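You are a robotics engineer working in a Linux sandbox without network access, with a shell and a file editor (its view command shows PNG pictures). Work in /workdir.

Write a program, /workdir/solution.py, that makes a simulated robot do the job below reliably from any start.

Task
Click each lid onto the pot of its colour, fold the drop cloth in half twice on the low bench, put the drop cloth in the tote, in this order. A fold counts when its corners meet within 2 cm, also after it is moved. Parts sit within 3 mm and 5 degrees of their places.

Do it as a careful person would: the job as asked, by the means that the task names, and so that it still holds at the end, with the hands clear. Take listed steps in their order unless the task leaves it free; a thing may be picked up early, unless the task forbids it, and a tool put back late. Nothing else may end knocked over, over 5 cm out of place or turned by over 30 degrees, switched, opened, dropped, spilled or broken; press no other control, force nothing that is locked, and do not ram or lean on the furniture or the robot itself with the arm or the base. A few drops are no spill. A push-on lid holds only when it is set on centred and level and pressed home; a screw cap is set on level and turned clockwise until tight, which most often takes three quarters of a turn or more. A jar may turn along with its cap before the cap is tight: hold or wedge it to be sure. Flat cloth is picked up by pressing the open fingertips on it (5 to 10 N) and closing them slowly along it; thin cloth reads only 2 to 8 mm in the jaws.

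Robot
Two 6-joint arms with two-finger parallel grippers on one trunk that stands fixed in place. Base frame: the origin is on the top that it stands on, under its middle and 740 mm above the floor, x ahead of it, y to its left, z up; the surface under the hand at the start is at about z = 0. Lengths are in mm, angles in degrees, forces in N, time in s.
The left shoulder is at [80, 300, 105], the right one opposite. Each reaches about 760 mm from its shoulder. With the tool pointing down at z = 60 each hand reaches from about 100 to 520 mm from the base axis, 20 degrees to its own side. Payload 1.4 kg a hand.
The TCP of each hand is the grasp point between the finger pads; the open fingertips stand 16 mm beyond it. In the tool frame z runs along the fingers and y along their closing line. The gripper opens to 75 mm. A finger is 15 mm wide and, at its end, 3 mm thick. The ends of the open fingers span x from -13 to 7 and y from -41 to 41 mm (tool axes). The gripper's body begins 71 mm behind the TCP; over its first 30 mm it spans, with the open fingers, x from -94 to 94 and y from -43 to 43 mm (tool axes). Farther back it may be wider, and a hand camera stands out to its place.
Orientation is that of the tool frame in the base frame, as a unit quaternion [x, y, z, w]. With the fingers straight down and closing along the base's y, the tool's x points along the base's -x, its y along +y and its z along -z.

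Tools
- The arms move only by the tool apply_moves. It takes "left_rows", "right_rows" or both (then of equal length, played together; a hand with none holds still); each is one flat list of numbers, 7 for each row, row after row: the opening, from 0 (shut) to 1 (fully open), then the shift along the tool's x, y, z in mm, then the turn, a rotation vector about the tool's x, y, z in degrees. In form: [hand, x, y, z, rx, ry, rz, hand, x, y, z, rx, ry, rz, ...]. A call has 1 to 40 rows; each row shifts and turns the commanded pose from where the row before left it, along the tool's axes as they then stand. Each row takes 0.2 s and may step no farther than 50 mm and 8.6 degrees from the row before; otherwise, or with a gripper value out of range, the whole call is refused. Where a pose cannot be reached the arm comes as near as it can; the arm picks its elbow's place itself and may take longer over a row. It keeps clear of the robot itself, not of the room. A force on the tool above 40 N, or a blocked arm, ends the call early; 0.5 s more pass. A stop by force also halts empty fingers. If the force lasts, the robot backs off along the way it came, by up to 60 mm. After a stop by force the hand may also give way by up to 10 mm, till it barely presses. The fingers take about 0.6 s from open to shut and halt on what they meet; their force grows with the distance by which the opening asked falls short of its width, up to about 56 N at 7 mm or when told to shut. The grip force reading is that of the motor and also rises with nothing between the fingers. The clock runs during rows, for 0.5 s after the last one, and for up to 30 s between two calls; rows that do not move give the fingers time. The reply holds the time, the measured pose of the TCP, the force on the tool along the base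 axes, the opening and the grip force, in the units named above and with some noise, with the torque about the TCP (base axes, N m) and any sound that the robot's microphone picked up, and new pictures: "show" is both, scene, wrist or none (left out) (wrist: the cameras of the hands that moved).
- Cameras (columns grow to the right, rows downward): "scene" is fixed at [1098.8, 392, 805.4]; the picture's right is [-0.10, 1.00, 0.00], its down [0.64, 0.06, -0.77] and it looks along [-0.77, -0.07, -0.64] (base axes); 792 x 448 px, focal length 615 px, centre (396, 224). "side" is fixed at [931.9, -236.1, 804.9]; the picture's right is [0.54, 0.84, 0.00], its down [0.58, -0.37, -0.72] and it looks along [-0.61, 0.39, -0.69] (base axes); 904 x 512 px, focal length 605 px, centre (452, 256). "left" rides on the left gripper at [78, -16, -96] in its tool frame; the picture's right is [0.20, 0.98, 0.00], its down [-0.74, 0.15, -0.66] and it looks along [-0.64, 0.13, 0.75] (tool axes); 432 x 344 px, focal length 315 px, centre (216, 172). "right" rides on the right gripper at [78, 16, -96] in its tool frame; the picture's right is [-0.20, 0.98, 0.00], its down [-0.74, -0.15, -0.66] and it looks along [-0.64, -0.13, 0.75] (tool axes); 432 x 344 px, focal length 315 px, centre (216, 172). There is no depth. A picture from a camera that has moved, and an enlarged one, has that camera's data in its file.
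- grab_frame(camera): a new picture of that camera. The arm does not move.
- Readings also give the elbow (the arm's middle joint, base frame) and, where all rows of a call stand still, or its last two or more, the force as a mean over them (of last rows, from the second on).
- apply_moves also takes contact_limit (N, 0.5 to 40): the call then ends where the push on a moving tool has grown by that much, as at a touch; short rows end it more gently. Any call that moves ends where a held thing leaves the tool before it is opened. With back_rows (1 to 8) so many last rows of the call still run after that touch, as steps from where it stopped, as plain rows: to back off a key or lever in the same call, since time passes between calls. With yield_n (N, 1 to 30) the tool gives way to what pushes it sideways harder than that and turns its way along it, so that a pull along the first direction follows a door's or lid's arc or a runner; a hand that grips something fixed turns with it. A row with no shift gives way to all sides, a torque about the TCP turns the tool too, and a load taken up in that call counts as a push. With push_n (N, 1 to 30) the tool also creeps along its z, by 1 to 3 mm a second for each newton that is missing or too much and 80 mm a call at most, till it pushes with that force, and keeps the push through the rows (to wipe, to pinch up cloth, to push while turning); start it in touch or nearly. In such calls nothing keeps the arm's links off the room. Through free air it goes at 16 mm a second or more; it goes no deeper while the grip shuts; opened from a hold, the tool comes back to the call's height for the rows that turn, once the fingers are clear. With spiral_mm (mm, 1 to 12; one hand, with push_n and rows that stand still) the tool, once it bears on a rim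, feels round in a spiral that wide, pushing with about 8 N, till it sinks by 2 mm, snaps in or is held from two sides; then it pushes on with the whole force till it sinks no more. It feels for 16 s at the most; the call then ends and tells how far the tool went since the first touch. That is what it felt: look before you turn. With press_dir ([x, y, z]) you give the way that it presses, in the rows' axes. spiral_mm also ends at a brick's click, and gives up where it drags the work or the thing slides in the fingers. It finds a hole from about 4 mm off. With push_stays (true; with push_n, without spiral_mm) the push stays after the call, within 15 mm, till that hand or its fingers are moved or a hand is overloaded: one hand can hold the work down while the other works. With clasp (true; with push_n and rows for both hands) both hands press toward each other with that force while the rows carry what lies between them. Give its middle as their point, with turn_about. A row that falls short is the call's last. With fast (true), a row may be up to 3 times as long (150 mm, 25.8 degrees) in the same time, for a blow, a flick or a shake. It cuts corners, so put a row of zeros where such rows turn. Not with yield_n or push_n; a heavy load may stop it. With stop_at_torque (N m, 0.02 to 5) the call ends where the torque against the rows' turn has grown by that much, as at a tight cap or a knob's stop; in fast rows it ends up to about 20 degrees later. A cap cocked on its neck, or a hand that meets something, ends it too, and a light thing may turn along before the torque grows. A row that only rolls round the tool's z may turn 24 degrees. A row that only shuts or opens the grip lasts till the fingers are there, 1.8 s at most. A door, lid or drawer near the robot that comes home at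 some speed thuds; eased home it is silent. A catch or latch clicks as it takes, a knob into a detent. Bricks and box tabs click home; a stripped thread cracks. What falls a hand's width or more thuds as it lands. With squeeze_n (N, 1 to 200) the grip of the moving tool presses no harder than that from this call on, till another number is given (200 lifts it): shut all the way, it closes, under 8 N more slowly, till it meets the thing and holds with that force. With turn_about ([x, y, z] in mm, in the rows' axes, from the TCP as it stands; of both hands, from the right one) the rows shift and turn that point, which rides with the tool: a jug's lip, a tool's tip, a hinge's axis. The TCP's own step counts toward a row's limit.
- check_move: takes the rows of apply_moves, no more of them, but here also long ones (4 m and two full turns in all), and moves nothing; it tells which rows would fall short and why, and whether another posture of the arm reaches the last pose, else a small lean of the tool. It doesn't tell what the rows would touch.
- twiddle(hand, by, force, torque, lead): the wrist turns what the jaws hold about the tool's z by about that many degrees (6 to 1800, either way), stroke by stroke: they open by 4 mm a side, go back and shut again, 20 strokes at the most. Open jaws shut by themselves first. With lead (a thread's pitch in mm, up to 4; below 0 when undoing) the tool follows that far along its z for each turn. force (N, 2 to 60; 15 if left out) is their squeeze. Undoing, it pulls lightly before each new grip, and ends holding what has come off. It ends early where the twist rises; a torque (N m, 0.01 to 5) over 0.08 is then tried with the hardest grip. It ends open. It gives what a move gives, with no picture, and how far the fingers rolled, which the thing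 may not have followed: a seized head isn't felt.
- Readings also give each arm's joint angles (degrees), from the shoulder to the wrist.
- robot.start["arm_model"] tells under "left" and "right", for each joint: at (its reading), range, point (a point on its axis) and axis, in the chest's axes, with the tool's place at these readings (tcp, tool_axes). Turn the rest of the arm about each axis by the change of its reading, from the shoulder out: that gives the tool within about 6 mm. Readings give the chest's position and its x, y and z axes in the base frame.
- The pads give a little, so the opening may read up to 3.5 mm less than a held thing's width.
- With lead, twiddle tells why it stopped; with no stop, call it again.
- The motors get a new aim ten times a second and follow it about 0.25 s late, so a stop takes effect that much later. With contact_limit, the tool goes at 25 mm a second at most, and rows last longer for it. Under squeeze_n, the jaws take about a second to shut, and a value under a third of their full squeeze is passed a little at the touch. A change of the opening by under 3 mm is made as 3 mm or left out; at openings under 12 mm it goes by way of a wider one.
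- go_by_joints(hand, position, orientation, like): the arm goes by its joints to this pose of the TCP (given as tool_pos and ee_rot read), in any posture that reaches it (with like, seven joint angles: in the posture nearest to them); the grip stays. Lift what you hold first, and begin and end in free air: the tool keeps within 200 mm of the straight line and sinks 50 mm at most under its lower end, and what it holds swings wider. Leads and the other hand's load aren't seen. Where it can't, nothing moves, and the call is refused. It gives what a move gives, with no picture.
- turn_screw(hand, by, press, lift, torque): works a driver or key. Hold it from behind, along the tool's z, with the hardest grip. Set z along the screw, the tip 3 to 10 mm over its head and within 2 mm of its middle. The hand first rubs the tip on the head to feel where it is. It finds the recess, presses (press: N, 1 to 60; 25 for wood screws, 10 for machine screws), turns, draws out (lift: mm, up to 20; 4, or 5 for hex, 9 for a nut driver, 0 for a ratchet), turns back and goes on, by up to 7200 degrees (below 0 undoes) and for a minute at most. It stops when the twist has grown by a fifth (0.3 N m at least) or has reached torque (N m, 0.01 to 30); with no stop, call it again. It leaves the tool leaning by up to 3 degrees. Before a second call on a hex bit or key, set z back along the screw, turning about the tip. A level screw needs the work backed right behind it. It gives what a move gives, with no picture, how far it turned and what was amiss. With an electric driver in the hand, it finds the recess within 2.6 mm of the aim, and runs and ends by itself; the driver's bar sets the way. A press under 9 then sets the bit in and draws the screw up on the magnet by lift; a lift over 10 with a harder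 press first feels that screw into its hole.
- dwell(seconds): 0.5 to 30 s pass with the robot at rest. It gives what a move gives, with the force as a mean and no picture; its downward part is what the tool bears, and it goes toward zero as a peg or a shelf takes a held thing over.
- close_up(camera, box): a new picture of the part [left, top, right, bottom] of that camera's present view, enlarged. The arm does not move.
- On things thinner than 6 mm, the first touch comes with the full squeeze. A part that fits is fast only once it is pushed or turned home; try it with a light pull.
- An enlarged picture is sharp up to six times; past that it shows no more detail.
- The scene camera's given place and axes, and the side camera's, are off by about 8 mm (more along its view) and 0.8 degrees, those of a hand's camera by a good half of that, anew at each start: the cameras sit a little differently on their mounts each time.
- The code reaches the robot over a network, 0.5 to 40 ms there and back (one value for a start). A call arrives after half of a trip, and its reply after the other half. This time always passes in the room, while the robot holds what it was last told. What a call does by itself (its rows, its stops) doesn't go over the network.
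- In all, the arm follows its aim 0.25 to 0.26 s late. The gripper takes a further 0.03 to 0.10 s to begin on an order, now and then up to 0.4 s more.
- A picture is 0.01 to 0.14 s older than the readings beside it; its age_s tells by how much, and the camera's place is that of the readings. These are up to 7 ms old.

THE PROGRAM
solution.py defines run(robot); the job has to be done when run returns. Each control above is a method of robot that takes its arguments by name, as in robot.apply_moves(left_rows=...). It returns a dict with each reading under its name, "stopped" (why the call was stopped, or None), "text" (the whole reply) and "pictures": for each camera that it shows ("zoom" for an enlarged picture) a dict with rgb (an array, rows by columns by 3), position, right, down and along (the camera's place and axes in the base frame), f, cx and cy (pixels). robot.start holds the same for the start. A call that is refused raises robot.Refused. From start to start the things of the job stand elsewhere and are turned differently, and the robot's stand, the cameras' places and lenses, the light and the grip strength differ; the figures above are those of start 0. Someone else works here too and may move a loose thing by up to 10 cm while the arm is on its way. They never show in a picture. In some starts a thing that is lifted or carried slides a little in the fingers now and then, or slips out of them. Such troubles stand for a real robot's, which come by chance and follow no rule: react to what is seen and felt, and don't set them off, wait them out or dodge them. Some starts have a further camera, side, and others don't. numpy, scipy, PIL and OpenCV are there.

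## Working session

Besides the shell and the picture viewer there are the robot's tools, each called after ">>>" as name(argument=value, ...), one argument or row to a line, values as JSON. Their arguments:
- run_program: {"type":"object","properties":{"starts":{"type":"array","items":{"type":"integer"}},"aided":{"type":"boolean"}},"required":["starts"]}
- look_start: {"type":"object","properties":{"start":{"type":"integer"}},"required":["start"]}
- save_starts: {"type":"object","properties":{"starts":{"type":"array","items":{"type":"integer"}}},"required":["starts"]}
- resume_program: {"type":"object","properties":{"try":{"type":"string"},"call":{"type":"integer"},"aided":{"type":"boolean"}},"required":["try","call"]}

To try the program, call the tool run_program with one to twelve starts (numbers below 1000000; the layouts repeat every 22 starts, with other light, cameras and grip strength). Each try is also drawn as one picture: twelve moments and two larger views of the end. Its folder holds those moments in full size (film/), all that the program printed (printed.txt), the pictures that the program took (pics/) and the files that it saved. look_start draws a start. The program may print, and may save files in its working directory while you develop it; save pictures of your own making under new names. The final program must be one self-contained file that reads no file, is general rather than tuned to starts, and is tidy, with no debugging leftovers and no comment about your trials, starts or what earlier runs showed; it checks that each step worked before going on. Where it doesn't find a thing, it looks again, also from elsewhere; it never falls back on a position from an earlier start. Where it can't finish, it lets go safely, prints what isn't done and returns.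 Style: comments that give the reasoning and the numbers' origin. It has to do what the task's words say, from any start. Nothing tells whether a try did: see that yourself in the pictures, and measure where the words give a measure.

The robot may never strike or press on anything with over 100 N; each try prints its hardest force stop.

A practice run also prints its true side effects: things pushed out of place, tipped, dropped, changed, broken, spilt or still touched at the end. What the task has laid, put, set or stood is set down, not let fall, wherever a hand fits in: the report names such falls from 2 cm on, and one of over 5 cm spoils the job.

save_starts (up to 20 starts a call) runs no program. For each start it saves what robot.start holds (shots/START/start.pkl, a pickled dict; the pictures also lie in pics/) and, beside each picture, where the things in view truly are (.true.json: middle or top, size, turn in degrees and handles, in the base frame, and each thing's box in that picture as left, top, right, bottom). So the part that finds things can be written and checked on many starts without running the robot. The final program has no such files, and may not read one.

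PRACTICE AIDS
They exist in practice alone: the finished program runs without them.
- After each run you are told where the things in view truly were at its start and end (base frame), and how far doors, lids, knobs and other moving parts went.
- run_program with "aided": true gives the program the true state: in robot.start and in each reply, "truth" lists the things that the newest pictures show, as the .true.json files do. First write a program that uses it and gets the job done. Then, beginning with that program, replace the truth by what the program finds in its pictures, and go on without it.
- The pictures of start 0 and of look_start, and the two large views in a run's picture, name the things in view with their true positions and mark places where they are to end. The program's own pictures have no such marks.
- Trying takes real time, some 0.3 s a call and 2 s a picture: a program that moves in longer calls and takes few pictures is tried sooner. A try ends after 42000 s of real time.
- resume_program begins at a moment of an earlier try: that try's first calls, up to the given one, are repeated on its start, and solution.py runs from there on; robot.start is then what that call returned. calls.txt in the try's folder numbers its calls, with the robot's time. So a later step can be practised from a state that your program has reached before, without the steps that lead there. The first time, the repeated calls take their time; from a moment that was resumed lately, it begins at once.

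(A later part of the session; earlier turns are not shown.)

```bash
cd /workdir; grep -n "def on_level" -A5 src/*.py | cut -c1-140; grep -ln on_level dev/*.py exp/*.py | tr '\n' ' '; cat dev/mock_more.py | cut -c1-200; cat exp/lab_two.py | cut -c1-200; sed -i 's/lib.PATIENCE=m.reply\[.clock.\]+2000/lib.PATIENCE=m.reply["clock"]+2500;m.began=time.monotonic()/' dev/mock.py; cd dev; (timeout 240 env V=1 python3 -u mock.py 103_start3 > /tmp/mock1.txt 2>&1 &) ; sleep 1; sed -n 1,330p ../src/e_lids.py | cut -c1-140
```

```text
src/a_core.py:127:    def on_level(self, pixels, z):
src/a_core.py-128-        d = self.ray(pixels)
src/a_core.py-129-        return self.place + d * ((z - self.place[2]) / np.minimum(d[..., 2], -1e-3))[..., None]
src/a_core.py-130-
src/a_core.py-131-    def shows(self, points, border=2):
src/a_core.py-132-        u = self.pixel(points)
dev/cs.py dev/lib.py dev/stv.py exp/sol020.py import itertools
_tops=itertools.chain([3,3,3]+[25]*5+[25,3],itertools.repeat(3))
_tc=Chart.top_corner
def tc(s,o): _tc(s,o);return next(_tops)*along(o.inward)
Chart.top_corner=tc
def fp(s,e): _fp(s,e);return e
_fp=Stower.find_packet;Stower.find_packet=fp
lib.ATTEMPT=-3000
PERM=[0,1,2,3]
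def once19(robot):
    m=load(robot,'085_start19',Stower,'short');m.take(robot.start)
    for a in m.arms:
        a.wound=np.zeros(6);a.push=np.zeros(3);a.hold=None;a.grip=min(1,a.opening/JAW);m.reset_aim(a);a.wish=a.pose[1]
    return m,{m.near:Corner(V(378,391,1),-72*DEG),m.far:Corner(V(221.3,70.7,1),17*DEG)}
_see=see
def see(m,text,arm=None,corner=None,shoot=True):
    _see(m,text,arm,corner,shoot)
    t=[t for t in m.robot.truth if t['name']=='drop cloth']
    if t and not arm:
        c=truth_corners(m)[PERM];d=c[:,None]-c;o=np.array(t[0]['corners']);e=o[np.abs(norm(o-c[0])-250).argmin()]-c[0];R=turn(2,heading(e)+np.pi/2)
        note('  ## L2 L3 L4',((c[[3,2,1]]-c[0])@R).round().astype(int).tolist(),'MAX %.0f'%norm(d).max(),'top',t[0]['top_z'],'tip',((m.near.tip-c[0])@R).round(),'outline',((o-c[0])@R).round().astype(i


# ----------------------------------------------------------------------------
# The lids
# ----------------------------------------------------------------------------

LID_JAW = 64.0  # 7 mm of air on each side of a lid, and still clear of its neighbours
RIM = BOARD_TOP + Pot.HEIGHT
SINK = 7.0  # a centred lid drops this far over the rim; the snap is one more mm
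MOST_LEAN = 47 * DEG  # a hand that leans more has its camera too low to see the lid from above
TURNING_LEAN = 37 * DEG  # from more than this, the hand can lean back by a quarter turn


def lies_upside_down(shot, lid):
    """Then the inside is about half as bright as the 3 mm of its wall round it."""
    wall, inside = (shot.sample(shot.rgb.sum(2) + 12.0, lid.place + (radius * RING + Lid.HEIGHT * UP) @ lid.axes.T)
                    for radius in (Lid.RADIUS - 1.6, Lid.RADIUS - 5.3))
    note('inside', np.median(inside / wall))
    return np.median(inside / wall) < 0.82


def lid_grip(foot, axes, yaw, lean):
    """Fingertip place and tool axes that hold a lid by its wall, the tips 2 mm above its
    foot. The pads' middle line slants 15 degrees to the tool."""
    ahead = 5 * np.tan(np.asarray(lean) - 15 * DEG)[..., None]
    return foot + (along(yaw) * ahead + 2 * UP) @ axes.T, axes @ tool_axes(yaw, lean)


class HeldLid(Lid):
    """A lid in the fingers; grip is its foot and its axes in the tool's frame."""

    def __init__(self, lid, arm):
        super().__init__(lid.colour, lid.place, [1.5, 1.5, 1.5, 2 * DEG, 2 * DEG, 1e-4])
        place, tool = arm.pose
        # Shutting centres the lid between the pads.
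        self.grip = (lid.place - place) @ tool * [1, 0, 1], tool.T @ lid.axes

    def ride(self, shot):
        axis = shot.tool @ self.grip[1][:, 2]
        tilt = unit(np.cross(UP, axis)) * np.arccos(np.clip(axis[2], -1, 1))
        self.pose.expected[:] = self.pose.value[:] = np.r_[shot.tcp + shot.tool @ self.grip[0], tilt]

    def measure(self, shot):
        """Takes the grip from the picture, since the lid may have slid. False if it is gone."""
        for reach in (6, 16):
            self.ride(shot)
            self.pose.give[:5] = np.repeat([reach / 4, reach / 3 * DEG], [3, 2])
            if quality(lock_on(shot, [self], [self.pose], reach)) > 0.5:
                self.grip = (self.place - shot.tcp) @ shot.tool, shot.tool.T @ self.axes
                return True
        return False

    def level_at(self, foot, yaw):
        """The hand's pose that holds the lid level, with its foot there."""
        tool = self.grip[1].T
        tool = turn(2, yaw + np.pi / 2 - heading(tool[:, 1])) @ tool
        return foot - tool @ self.grip[0], tool


class LidFitter(Surveyor):
    upside_down = None  # the colour of a lid that was seen to lie so

    @property
    def fitter(self):
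        return min(self.arms, key=lambda arm: norm(arm.base - self.board))

    def look_closely(self, arm, held=None):
        """A picture that ties the arm to the pots and lids right where it is."""
        shot = self.hand_shot(arm)
        shot.play.value[:] = arm.local
        shot.update()
        if held:
            held.ride(shot)
        if self.align(shot, 10, [held] if held else []):
            arm.local = shot.play.value.copy()
        return shot

    def plan_lid(self, lid, pot, tried):
        """The arm, the lean and the two yaws with the most room at the lid and at the pot, or None.
        There is no yaw at the pot if the lid has to be set aside first."""
        yaws, upside_down = np.arange(-180, 180, 10) * DEG, self.upside_down == lid.colour
        best, least = None, np.inf
        for arm, lean in itertools.product(self.arms, np.arange(-20, 61, 5) * DEG):
            costs = []
            for foot, axes, ignore in ((lid.place, lid.axes, [lid]),
                                       (at_height(pot.place, RIM - SINK), np.eye(3), [lid, pot])):
                tip, tool = lid_grip(foot, axes, yaws, lean + 0 * yaws)
                q = np.array([arm.for_tip(tip + up * UP, tool) for up in (0, 45, 75 - foot[2])])
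                room = arm.room_in_joints(q).min(0) / DEG
                gap = self.clearance(arm, q[:2], LID_JAW, ignore, touch=4).min(0)
                cost = np.maximum(12 - room, 0) + np.maximum(10 - gap, 0)
                cost += 2 * np.abs(q[0, :, 4]) + 1.5 * np.abs(q[0, :, 5])
                costs.append(np.where((room > 2.5) & (gap > 1), cost, np.inf))
            # A retry takes the lid another way.
            for tried_arm, tried_lean, tried_yaw in tried:
                costs[0] += 15 * (tried_arm is arm and abs(tried_lean - lean) < 8 * DEG) * (
                    np.abs(yaws - tried_yaw) < 25 * DEG)
            onward = costs[1] + np.abs(yaws[:, None] - yaws) + 99 * (upside_down or lean > MOST_LEAN)
            total = costs[0][:, None] + np.c_[onward, 40 + 0 * yaws]
            pick, place = np.unravel_index(total.argmin(), total.shape)
            cost = (total.min() + abs(lean / DEG - 5) / 4 + norm(self.board - arm.base) / 15
                    + 40 * (upside_down and not TURNING_LEAN < lean < MOST_LEAN))
            if cost < least:
                best, least = (arm, lean, yaws[pick], [*yaws, None][place]), cost
        return best

    def pick_lid(self, arm, lid, yaw, lean):
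        self.set_jaws({arm: LID_JAW})
        tip, tool = lid_grip(lid.place, lid.axes, yaw, lean)
        self.travel(arm, arm.for_tip(tip + 45 * lid.axes[:, 2], tool))
        earlier = [s for s in self.sightings if s.body is lid]
        for above in (18, 0):
            shot = self.look_closely(arm)
            seen = match_all(shot, [lid], 4, self.bodies)
            note('lid seen', quality(seen), lid.place, lid.pose.value[3:5] / DEG)
            if quality(seen) > 0.4:
                adjust(earlier + seen, [lid.pose])
                if above:
                    self.upside_down = lid.colour if lies_upside_down(shot, lid) else None
            elif above or lean < MOST_LEAN:
                raise Trouble(f"the {lid.colour} lid is not where it was")
            tip, tool = lid_grip(lid.place, lid.axes, yaw, lean)
            self.straight(arm, tip + above * lid.axes[:, 2] - tool @ TIP, tool, speed=45)
        self.settle(arm, tip, 2.5)
        held = HeldLid(lid, arm)
        self.set_jaws({arm: 0}, 5)
        self.wait(arm, 1)
        note('grip', arm.opening, arm.tip - tip)
        if not 43 < arm.opening < 53:
            raise Trouble(f"the fingers missed the {lid.colour} lid")
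        return held

    def off_pot(self, arm, held, pot):
        """Looks, and gives the way from the lid's foot to the middle of the pot's rim."""
        shot = self.look_closely(arm, held)
        if arm.opening < 40 or not held.measure(shot):
            raise Trouble(f"the {held.colour} lid has slipped out")
        # The pot as this very picture shows it: what errors remain then cancel out.
        seen = Pot(pot.colour, pot.place, [0.5, 0.5, 0.2, 1e-4, 1e-4, 1e-4])
        others = [body for body in self.bodies if body is not pot] + [held]
        sightings = trace([shot], seen, others, 3)
        if sightings and sightings[0].visible > 20 and quality(sightings) < 0.3:
            raise Trouble(f"the {held.colour} pot is not where it was")
        note('off pot', at_height(seen.place, RIM) - held.place, 'tilt', held.axes[:2, 2] / DEG, 'grip', held.grip[0])
        return at_height(seen.place, RIM) - held.place

    def dip(self, arm, depth):
        """Lowers the hand by the shoulder alone. That arc is nearly upright, and no other
        joint stirs in its friction."""
        step = depth / -arm.jacobian(arm.q, arm.tip)[2, 1]
        lead = np.sign(depth) * arm.friction(arm.q)[1]
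        aim = arm.aim + np.eye(6)[1] * (step + lead - arm.lead[1])
        arm.lead[1] = lead
        self.send({arm: np.linspace(arm.aim, aim, 6)[1:]})

    def set_lid_on(self, arm, held, pot, yaw):
        """Centres the lid just above the rim and lets it down, till it drops over the rim."""
        for _ in range(5):
            for _ in range(6):
                shift = self.off_pot(arm, held, pot) + 3.5 * UP
                tilt = norm(held.axes[:2, 2])
                if tilt > 3.2 * DEG or norm(shift) > 7:
                    self.straight(arm, *held.level_at(held.place + shift + UP, yaw), speed=30)
                elif norm(shift[:2]) > 0.9 or abs(shift[2]) > 2.5:
                    self.settle(arm, arm.tip + shift * [1, 1, abs(shift[2]) > 1.5], 0.6)
                else:
                    break
            self.dip(arm, 3.5 - shift[2] + SINK + 6)
            if self.off_pot(arm, held, pot)[2] > SINK / 2:
                return
            self.dip(arm, -SINK - 7)
        raise Trouble(f"the {held.colour} lid does not go over the rim")

    def press_home(self, arm, most):
        """Presses ever harder till the snap is heard."""
        for force in range(6, most + 1, 4):
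            if not self.bear(arm, -force * UP):
                return "snap" in self.sounds
            if "snap" in self.sounds:
                break
        note('pressed', force, self.reply[arm.name + '_force'], self.sounds)
        self.bear(arm, 0 * UP)
        return "snap" in self.sounds

    def lid_on_pot(self, arm, pot):
        """The lid as seen on its pot, or None if it does not sit there, centred and level."""
        lid = Lid(pot.colour, at_height(pot.place, RIM - SINK), [2, 2, 2, 3 * DEG, 3 * DEG, 1e-4])
        shot = self.look_closely(arm, None)
        sure = quality(lock_on(shot, [lid], [lid.pose], 6))
        off = lid.place - at_height(pot.place, RIM - SINK)
        note('on pot', sure, off, lid.pose.value[3:5] / DEG)
        sits = norm(off[:2]) < 3 and abs(off[2]) < 3 and norm(lid.axes[:2, 2]) < 5 * DEG
        return lid if sure > 0.5 and sits else None

    def press_with_fingertips(self, arm, lid):
        """A push on the lid's middle levels it, which the rigid grip may have kept it from."""
        self.set_jaws({arm: 0}, 4)
        top, tool = lid.place + Lid.HEIGHT * UP, arm.pose[1]
        self.straight(arm, top + 6 * UP - tool @ TIP, speed=40)
        self.settle(arm, top + 4 * UP, 1.5)
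        self.dip(arm, 10)
        snapped = self.press_home(arm, 34)
        self.dip(arm, -28)
        self.set_jaws({arm: LID_JAW}, 3)
        return snapped

    def fit_lid(self, colour, tried):
        if colour not in self.lids or colour not in self.pots:
            raise Trouble(f"the {colour} lid or its pot is not in sight")
        lid, pot = self.lids[colour], self.pots[colour]
        plan = self.plan_lid(lid, pot, tried)
        if not plan:
            self.draw_nearer(lid)
            raise Trouble(f"the {colour} lid lies out of reach")
        arm, lean, yaw, pot_yaw = plan
        tried.append((arm, lean, yaw))
        note(colour, arm.name, lean / DEG, yaw / DEG, pot_yaw and pot_yaw / DEG)
        self.park(square_round(self.board, 160, 40, 20), [self.other(arm)])
        try:
            held = self.pick_lid(arm, lid, yaw, lean)
            del self.lids[colour]
            self.things, self.sounds = self.bodies, ""
            if pot_yaw is None or self.upside_down:
                self.set_aside(arm, held, lean)
                raise Trouble(f"the {colour} lid has to be taken anew")
            self.carry_lid(arm, held, lid, pot, pot_yaw)
            snapped = self.press_home(arm, 26)
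        finally:
            self.set_jaws({arm: LID_JAW}, 3)
            self.dip(arm, -np.clip(85 - arm.tip[2], 5, 70))
        lid = self.lid_on_pot(arm, pot)
        for _ in range(2):
            if lid and not snapped:
                snapped = self.press_with_fingertips(arm, lid)
                lid = self.lid_on_pot(arm, pot)
        # A lid that sits level after these presses is home, even if no snap was heard.
        if not (snapped or lid):
            raise Trouble(f"the {colour} lid has not snapped on")
        self.capped[colour] = lid or Lid(colour, at_height(pot.place, RIM - SINK), Lid.GIVE)
        self.things = self.bodies

    def pass_through(self, arm, *poses):
        lines = [pose_line(a, b) for a, b in zip((arm.pose, *poses), poses)]
        self.follow({arm: np.vstack([arm.inverse(*line) for line in lines])}, 90)

    def from_board(self, points):
        """How far these places lie from the board, which is 310 by 170 mm."""
        return box_distance(points, *self.board_pose, [155, 85, 999])

    def draw_nearer(self, lid):
        """Slides a lid that the jaws cannot take by a fingertip: toward easy reach, and out from
        among other things. A hand that leans sideways reaches 80 mm farther."""
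        arm, shifts = min(self.arms, key=lambda arm: norm(arm.base - lid.place)), 80 * RING[::2]
        ways = np.linspace(lid.place + 0.2 * shifts, lid.place + shifts, 5)
        gaps = [body.distance(ways) for body in self.bodies if body is not lid]
        if lid.place[2] < 3:
            gaps.append(self.from_board(ways))
        cost = np.abs(norm(ways[-1] - arm.base) - 450) + 3 * shortfall(np.min(gaps, (0, 1)), 40, -np.inf)
        self.set_jaws({arm: 0}, 4)
        for shift in shifts[np.argsort(cost)[:3]]:
            if self.slide(arm, lid.place + Lid.HEIGHT * lid.axes[:, 2] + 0.1 * shift, shift, 5,
                          np.arange(-65, 66, 10), [lid]):
                break

    def set_aside(self, arm, held, lean):
        """Sets the held lid down within easy reach, beside the board. One that is upside down is
        stood on its rim there, gripped anew and turned on over."""
        turning = self.upside_down and lean > TURNING_LEAN
        # The hand's leans, and how far the lid is tilted at each.
        leans = np.array([lean - 89 * DEG, 30 * DEG, -35 * DEG] if turning else [min(lean, 40 * DEG)])
        tilts = np.array([89, 89, 26]) * DEG if turning else lean - leans
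        heights = Lid.RADIUS * np.sin(tilts) + Lid.HEIGHT / 2 * np.cos(tilts) + 1
        middle = held.grip[0] + Lid.HEIGHT / 2 * held.grip[1][:, 2]
        board, row = self.board_pose
        across = along(row + np.pi / 2) * np.sign(along(row + np.pi / 2) @ self.lid_side)
        lengthwise, out, yaws = grid(np.arange(-210, 121, 30), [140, 180, 220], np.arange(-180, 180, 15) * DEG)
        spots = board + np.outer(lengthwise, along(row)) + np.outer(out, across)
        tools = tool_axes(*np.meshgrid(yaws, leans))
        places = spots + heights[:, None, None] * UP - tools @ middle
        q = np.vstack([arm.inverse(places[:1] + 50 * UP, tools[:1]), arm.inverse(places, tools)])
        cost = (shortfall(arm.room_in_joints(q).min(0) / DEG, 20, 4) + np.abs(norm(spots - arm.base) - 430) / 10
                + shortfall(self.clearance(arm, q, LID_JAW, touch=4).min(0), 10, 1) + np.nan_to_num(norm(q[0] - arm.q))
                + sum(shortfall(norm(spots - other.place), 140, 70) / 5 for other in self.lids.values()))
        best = cost.argmin()
        note('aside', spots[best], yaws[best] / DEG, cost[best], turning)
        if np.isinf(cost[best]):
            return
        places, tools = places[:, best], tools[:, best]
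        self.dip(arm, -50)
        self.travel(arm, q[0, best], 140)
        self.straight(arm, places[0], tools[0], speed=40, rest=1)
        if turning:
            self.set_jaws({arm: LID_JAW}, 5)
            axes = tool_axes(np.full(30, yaws[best]), np.linspace(*leans[:2], 30))
            self.follow({arm: arm.inverse(spots[best] + heights[1] * UP - axes @ middle, axes)}, 90, rest=1)
            self.set_jaws({arm: 0}, 5)
            if arm.opening > 40:
                self.straight(arm, places[2], tools[2], speed=90, rest=1)

    def carry_lid(self, arm, held, lid, pot, yaw):
        """Brings the lid onto its pot; if that fails, back down where it came from."""
        start = arm.pose
        above = RIM + 16
        lift = max(above + 25 * norm(lid.axes[:2, 2]) - lid.place[2], 12)
        raised = start[0] + lift * UP, start[1]
        try:
            self.pass_through(arm, raised, held.level_at(at_height(pot.place, above), yaw))
            self.set_lid_on(arm, held, pot, yaw)
        except Trouble:
            if arm.opening > 40:
                self.pass_through(arm, (arm.pose[0] + 12 * UP, arm.pose[1]), raised, start)
            raise

    def fit_lids(self):
        """Gives what could not be done."""
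        undone = []
        for colour in sorted(HUES, key=lambda c: norm(self.pots[c].place) if c in self.pots else 0):
            tried = []
            for tries_left in range(11, -1, -1):
                try:
                    self.fit_lid(colour, tried)
                    break
                except SETBACKS as trouble:
                    note('trouble:', trouble, '' if isinstance(trouble, Trouble) else traceback.format_exc())
                    if not tries_left:
                        undone.append(f"the {colour} lid is not on: {trouble}")
                    with suppress(*SETBACKS):
                        self.look_again(self.fitter)
        return undone
```

```bash
cd /workdir; PYTHONPATH=. python3 -c "
from sub import *
between('a_core.py','    def on_level(','    def shows(','')"; for d in runs/11[67]_start*; do echo -n "$d "; grep -E "^[0-9]+: tote 0" $d/notes.txt | sed 's/tote 0\.[0-9]* //; s/ *-\?0\. *\]/]/; s/\.[0-9]//g' | tr -s ' ' | tr '\n' ' ' | cut -c1-260; echo; done; sleep 45; grep -vE "^(carry|stack|shake|top fit|anchor|pressed|shut|pinch|close|corners|pat )" /tmp/mock1.txt | cut -c1-150 | tail -30
```

```text
runs/116_start44 9: [351 740. -0] 

runs/116_start46 1151: [469 255] 1163: [469 255 0] 1190: [469 255 0] 

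runs/116_start47 739: [370 600 -0] 748: [370 600 -0] 754: [370 600] 

runs/116_start49 8: [513 238] 605: [528 218.] 617: [508 253] 626: [508 253 0] 632: [508 253] 

runs/116_start50 
runs/116_start51 8: [351 705 -0] 1261: [338 714 -0] 1272: [338 716 -0] 1281: [338 716 -0] 

runs/116_start52 873: [494. 194 0] 885: [494 194. 0] 894: [494 194 0] 900: [494 194 0] 

runs/116_start55 818: [386 648] 829: [385 654] 878: [396 647 -0] 884: [396 647] 1385: [397. 647 0] 1404: [394 652] 

runs/116_start57 531: [458 659] 543: [456 677 -0] 555: [456 677 -0] 561: [456 677 -0] 

runs/116_start59 8: [413 684. -0] 522: [402 689] 534: [413 691 -0] 623: [413 691] 629: [413 691] 

runs/116_start62 
runs/116_start63 830: [396 554] 842: [395 554] 851: [395 554] 857: [395 554] 

runs/117_start66 
runs/117_start67 
runs/117_start70 
runs/117_start72 8: [490 196] 52: [496 197] 650: [496 202] 687: [490 201] 699: [495 202] 758: [495 202] 

runs/117_start75 9: [367. 691. -0] 649: [368 698 0] 661: [367 698] 760: [367 698] 

runs/117_start76 1107: [508 218] 1119: [476 257. -0] 1128: [476 257 -0] 

runs/117_start78 8: [397 650 -0] 1142: [396 651] 

runs/117_start80 8: [463 277 -0] 

runs/117_start82 
runs/117_start83 
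runs/117_start86 
runs/117_start87 1077: [339 681 0] 1088: [339 681 -0] 1097: [339 681 -0] 

laid [0. 0.] [0. 0.] sags [0. 0.]
look back right 19.527108336545442 0.5925925925925926 150 10 -45
look back left 34.25 0.0 60 0 45
lower left [360. 403.   1.] <lib.Corner object at 0x7fb1c4d2e150>
lower right [240.  74.   1.] <lib.Corner object at 0x7fb1c4b6c890>
lower left [360. 403.   1.] <lib.Corner object at 0x7fb1c4d2d2e0>
lower right [240.  74.   1.] <lib.Corner object at 0x7fb1c4b6d9c0>
lower left [360. 403.   1.] <lib.Corner object at 0x7fb1c4d2e150>
lower right [240.  74.   1.] <lib.Corner object at 0x7fb1c4b6c890>
tucks [np.float64(32.0), np.float64(32.0)]
frame [390. 364.   0.] -20.0 cost 6.9085380640204805
landed [-25.   0.] True
frame [390. 364.   0.] -20.0 cost 6.9085380640204805
landed [-25.   0.] True
frame [390. 364.   0.] -20.0 cost 6.9085380640204805
landed [-25.   0.] True
frame [390. 364.   0.] -20.0 cost 6.9085380640204805
landed [-25.   0.] True
frame [390. 364.   0.] -20.0 cost 6.9085380640204805
landed [-25.   0.] True
frame [390. 364.   0.] -20.0 cost 6.9085380640204805
landed [-25.   0.] True
frame [390. 364.   0.] -20.0 cost 6.9085380640204805
landed [-25.   0.] True
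frame [390. 364.   0.] -20.0 cost 6.9085380640204805
landed [-25.   0.] True
frame [390. 364.   0.] -20.0 cost 6.9085380640204805
landed [-25.   0.] True
frame [390. 364.   0.] -20.0 cost 6.9085380640204805
landed [-25.   0.] True
```

```bash
cd /workdir; pkill -f mock.py; echo "wrap_(Chart,'missing',lambda *a:0);wrap_(Chart,'bend',lambda *a:0)" >> dev/mock_more.py; sed -i 's/lib.ATTEMPT=-3000/lib.ATTEMPT=300/' dev/mock_more.py; sed -i 's/s.span=\[350,590,470,590,330,590,330\]/s.span=[590,330,590,330,590,330]/' dev/mock.py; python3 build.py; cd dev; timeout 150 env V=1 python3 -u mock.py 103_start3 > /tmp/mock1.txt 2>&1; grep -vE "^(carry|stack|shake|top fit|anchor|pressed|shut|pinch|close|corners|pat |lower|look back|turn|tips shift)" /tmp/mock1.txt | cut -c1-130 | tail -50
```

```text
landed [-25.   0.] True
frame [390. 364.   0.] -20.0 cost 6.9085380640204805
landed [-25.   0.] True
frame [390. 364.   0.] -20.0 cost 6.9085380640204805
landed [-25.   0.] True
frame [390. 364.   0.] -20.0 cost 6.9085380640204805
landed [-25.   0.] True
frame [390. 364.   0.] -20.0 cost 6.9085380640204805
landed [-25.   0.] True
TROUBLE the cloth does not open out 
frame [240.  74.   0.] -20.0 cost 26.01528286610779
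frame [270.  84.   0.] 59.99999999999999 cost 3.536085478022719
tail [270.  84.   0.] <lib.Corner object at 0x7ff6ac32d2e0> ahead -191.24355652979355 length 582.494635168428
frame [390. 364.   0.] -20.0 cost 6.9085380640204805
landed [-25.   0.] True
frame [390. 364.   0.] -20.0 cost 6.9085380640204805
landed [-25.   0.] True
frame [390. 364.   0.] -20.0 cost 6.9085380640204805
landed [-25.   0.] True
frame [390. 364.   0.] -20.0 cost 6.9085380640204805
landed [-25.   0.] True
frame [390. 364.   0.] -20.0 cost 6.9085380640204805
landed [-25.   0.] True
frame [390. 364.   0.] -20.0 cost 6.9085380640204805
landed [-25.   0.] True
frame [390. 364.   0.] -20.0 cost 6.9085380640204805
landed [-25.   0.] True
frame [390. 364.   0.] -20.0 cost 6.9085380640204805
landed [-25.   0.] True
frame [390. 364.   0.] -20.0 cost 6.9085380640204805
landed [-25.   0.] True
frame [390. 364.   0.] -20.0 cost 6.9085380640204805
landed [-25.   0.] True
frame [390. 364.   0.] -20.0 cost 6.9085380640204805
landed [-25.   0.] True
frame [390. 364.   0.] -20.0 cost 6.9085380640204805
landed [-25.   0.] True
TROUBLE the cloth does not open out 
frame [240.  74.   0.] -20.0 cost 26.01528286610779
frame [270.  84.   0.] 59.99999999999999 cost 3.536085478022719
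tail [270.  84.   0.] <lib.Corner object at 0x7ff6ac32d230> ahead -191.24355652979355 length 582.494635168428
frame [390. 364.   0.] -20.0 cost 6.9085380640204805
landed [-25.   0.] True
frame [390. 364.   0.] -20.0 cost 6.9085380640204805
landed [-25.   0.] True
frame [390. 364.   0.] -20.0 cost 6.9085380640204805
landed [-25.   0.] True
frame [390. 364.   0.] -20.0 cost 6.9085380640204805
TROUBLE no corner of the cloth lies flat 
103_start3 ['the cloth is not folded and stowed: no corner of the cloth lies flat'] clock 2850 cpu 137
```

```bash
cd /workdir; grep -vE "^(carry|stack|shake|top fit|anchor|pressed|shut|pinch|close|corners|pat |lower|look back|turn|tips shift|frame|landed)" /tmp/mock1.txt | cut -c1-130 | head -50
```

```text
tail [270.  84.   0.] <lib.Corner object at 0x7ff6ac32d2e0> ahead -191.24355652979355 length 582.494635168428
tucks [np.float64(2.0), np.float64(2.0)]
strain 0.5 planned 0.5
tucks [np.float64(2.0), np.float64(2.0)]
strain 10.822213258455697 planned 10.822213258455697
before [array([360., 403.,   1.]), array([240.,  74.,   1.])]
placed left [ 0. -0.  2.] yaw off 9.255886430340144e-05 inset [19. -2.  0.] lower <lib.Corner object at 0x7ff6ac32d230>
placed right [-0. -0.  2.] yaw off 0.0005103953351927837 inset [19. -1.  0.] lower <lib.Corner object at 0x7ff6ac16d9c0>
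gap left 2.9999999999999996 spread 0.0 tuck 0.0 known [[2, 0], [3, 0], [0, 0], [0, 0]]
gap right 2.9999999999999996 spread 0.0 tuck 0.0 known [[2, 0], [3, 0], [0, 0], [0, 0]]
pairs [np.float64(0.0), np.float64(0.0)]
behind 897.4254 of 6523
before [array([305., 253.,   1.])]
placed left [ 0. -0.  2.] yaw off 177.17123152542618 inset [32. -3.  0.] lower <lib.Corner object at 0x7ff6ac16d9c0>
gap left 3.0 spread 0.0 tuck 0.0 known [[1, -1], [1, -1], [3, 0], [0, 0], [0, 0]]
excess -13.0 time left 2016.6999999999996
packet 5.17657372687343 18 [358. 229.   0.] 63.33333333333336 expected [391. 129.   0.] 70.00000000000001
packet 5.17657372687343 18 [358. 229.   0.] 63.33333333333336 expected [391. 129.   0.] 70.00000000000001
room [16.] 3.125 [0 0 0] 1.0 134.05501749397132
slide [0 0 0] cost 2.8651567721106925 270 5 0
slid [-11.  11. -28.] [0. 0. 0.]
packet 5.729772765849321 4 [354. 219.   0.] 241.08851224577995 expected [391. 129.   0.] 163.83851224577992
room [4.] 3.125 [0 0 0] 1.0 40.21650524819142
slide [0 0 0] cost 2.391504874504342 310 5 0
slid [ -6.   6. -22.] [0. 0. 0.]
packet 5.292890314738033 12 [313. 175.   0.] 186.49006591951394 expected [391. 129.   0.] 191.9900659195139
room [1.] 1.130412631204784 [0 0 0] 0.0 12.064951574457407
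way [[432.0, 243.0, 15.0], [447.0, 291.0, 28.0], [461.0, 339.0, 28.0], [476.0, 387.0, 40.0], [490.0, 435.0, 82.0], [505.0, 483.0, 
clear 27.602174440971424
clear 15.160800719108465
rim 82 []
tote gap 30.0 spread 0.0 [[30, 0], [0, 0], [0, 0]]
match loose False third False gap 30.0
rest spread 30.0 tuck 5.0 known [[30, 0], [0, 0], [0, 0]]
before [array([473., 568.,   1.])]
placed left [ 0. -0.  2.] yaw off -0.9092181902262848 inset [22.  3.  0.] lower <lib.Corner object at 0x7ff6ac32d2e0>
gap left 30.0 spread 29.99999999999995 tuck 5.0 known [[30, 0], [0, 0], [0, 0], [30, 0], [0, 0], [0, 0]]
match loose True third False gap 30.0
excess 14.0 time left 1904.499999999999
ANEW the cloth's corners do not meet
TROUBLE the cloth's corners do not meet 
tail [270.  84.   0.] <lib.Corner object at 0x7ff6ac32f070> ahead -191.24355652979355 length 582.494635168428
tucks [np.float64(2.0), np.float64(2.0)]
strain 0.5 planned 0.5
tucks [np.float64(2.0), np.float64(2.0)]
strain 10.822213258455697 planned 10.822213258455697
before [array([360., 403.,   1.]), array([240.,  74.,   1.])]
placed left [ 0. -0.  2.] yaw off 0.00018459574838936655 inset [19. -2.  0.] lower <lib.Corner object at 0x7ff6ac32f070>
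placed right [-0.  0.  2.] yaw off 0.0004376289335416096 inset [19. -1.  0.] lower <lib.Corner object at 0x7ff6ac32d230>
gap left 29.999999999999996 spread 0.0 tuck 5.0 known [[0, 0], [30, 0], [0, 0], [0, 0]]
```

```bash
cd /workdir; cp -r src bak/src_121; python3 - <<'E'
s=open('exp/util.py').read()
s=s.replace("""    for s in m.fixed_shots():
        keep(m,s,text);t=[t for t in m.robot.truth if t['name']=='drop cloth'] or t
""","""    if text in('creep','hang','half','end'): return note('#.',text)
    for n in sorted(m.wide):
        if not t: m.robot.grab_frame(camera=n);t=[t for t in m.robot.truth if t['name']=='drop cloth']
""")
open('exp/util.py','w').write(s)
E
grep -n "def fixed_shots" -A12 src/d_survey.py | cut -c1-140; grep -n "self.wide\b" src/*.py | cut -c1-140
cat > stat.sh <<'G'
# dev build that goes on folding anew, and stops hard after so many real minutes
cd /workdir; (cat exp/lab_two.py; sed 's/^def run(robot)/def run0(robot)/' src/z_run.py; cat <<F
LIMIT=${1:-90}*60;LIDS=${2:-1};T0=time.monotonic()
class Over(BaseException): pass
_take2=Mover.take
def take2(s,r):
    _take2(s,r)
    if time.monotonic()-T0>LIMIT: raise Over
Mover.take=take2
def main(robot):
    m=Stower(robot)
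    try:
        m.survey()
        if LIDS: print(m.fit_lids())
        save(m,'lids')
        note('RESULT',put_cloth_away(m))
    except Over: print('limit')
F
) | sh mk.sh
G
sh stat.sh 98 0; python3 -c "import ast;ast.parse(open('solution.py').read())"; tail -22 solution.py | cut -c1-100; df -h . | tail -1
```

```text
159:    def fixed_shots(self, points=None):
160-        """A picture from each fixed camera, enlarged to these points if any are given."""
161-        shots = []
162-        for name, wide in self.wide.items():
163-            if points is None:
164-                picture = self.robot.grab_frame(camera=name)["pictures"][name]
165-            else:
166-                wide.update()
167-                box = wide.box_round(points)
168-                if not box:
169-                    continue
170-                picture = self.robot.close_up(camera=name, box=box)["pictures"]["zoom"]
171-            shots.append(FixedShot(picture, wide.errors, self.arms))
src/d_survey.py:145:        self.wide = {name: FixedShot(pictures[name], errors, ())
src/d_survey.py:162:        for name, wide in self.wide.items():
src/d_survey.py:193:        for wide in self.wide.values():
    save(worker, 'lids')
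    return undone + put_cloth_away(worker)


def run0(robot):
    undone = do_job(Stower(robot))
    print("Not done: " + "; ".join(undone) if undone else "Done.")
LIMIT=98*60;LIDS=0;T0=time.monotonic()
class Over(BaseException): pass
_take2=Mover.take
def take2(s,r):
    _take2(s,r)
    if time.monotonic()-T0>LIMIT: raise Over
Mover.take=take2
def main(robot):
    m=Stower(robot)
    try:
        m.survey()
        if LIDS: print(m.fit_lids())
        save(m,'lids')
        note('RESULT',put_cloth_away(m))
    except Over: print('limit')
/dev/vda        252G   25G   57G  31% /
```

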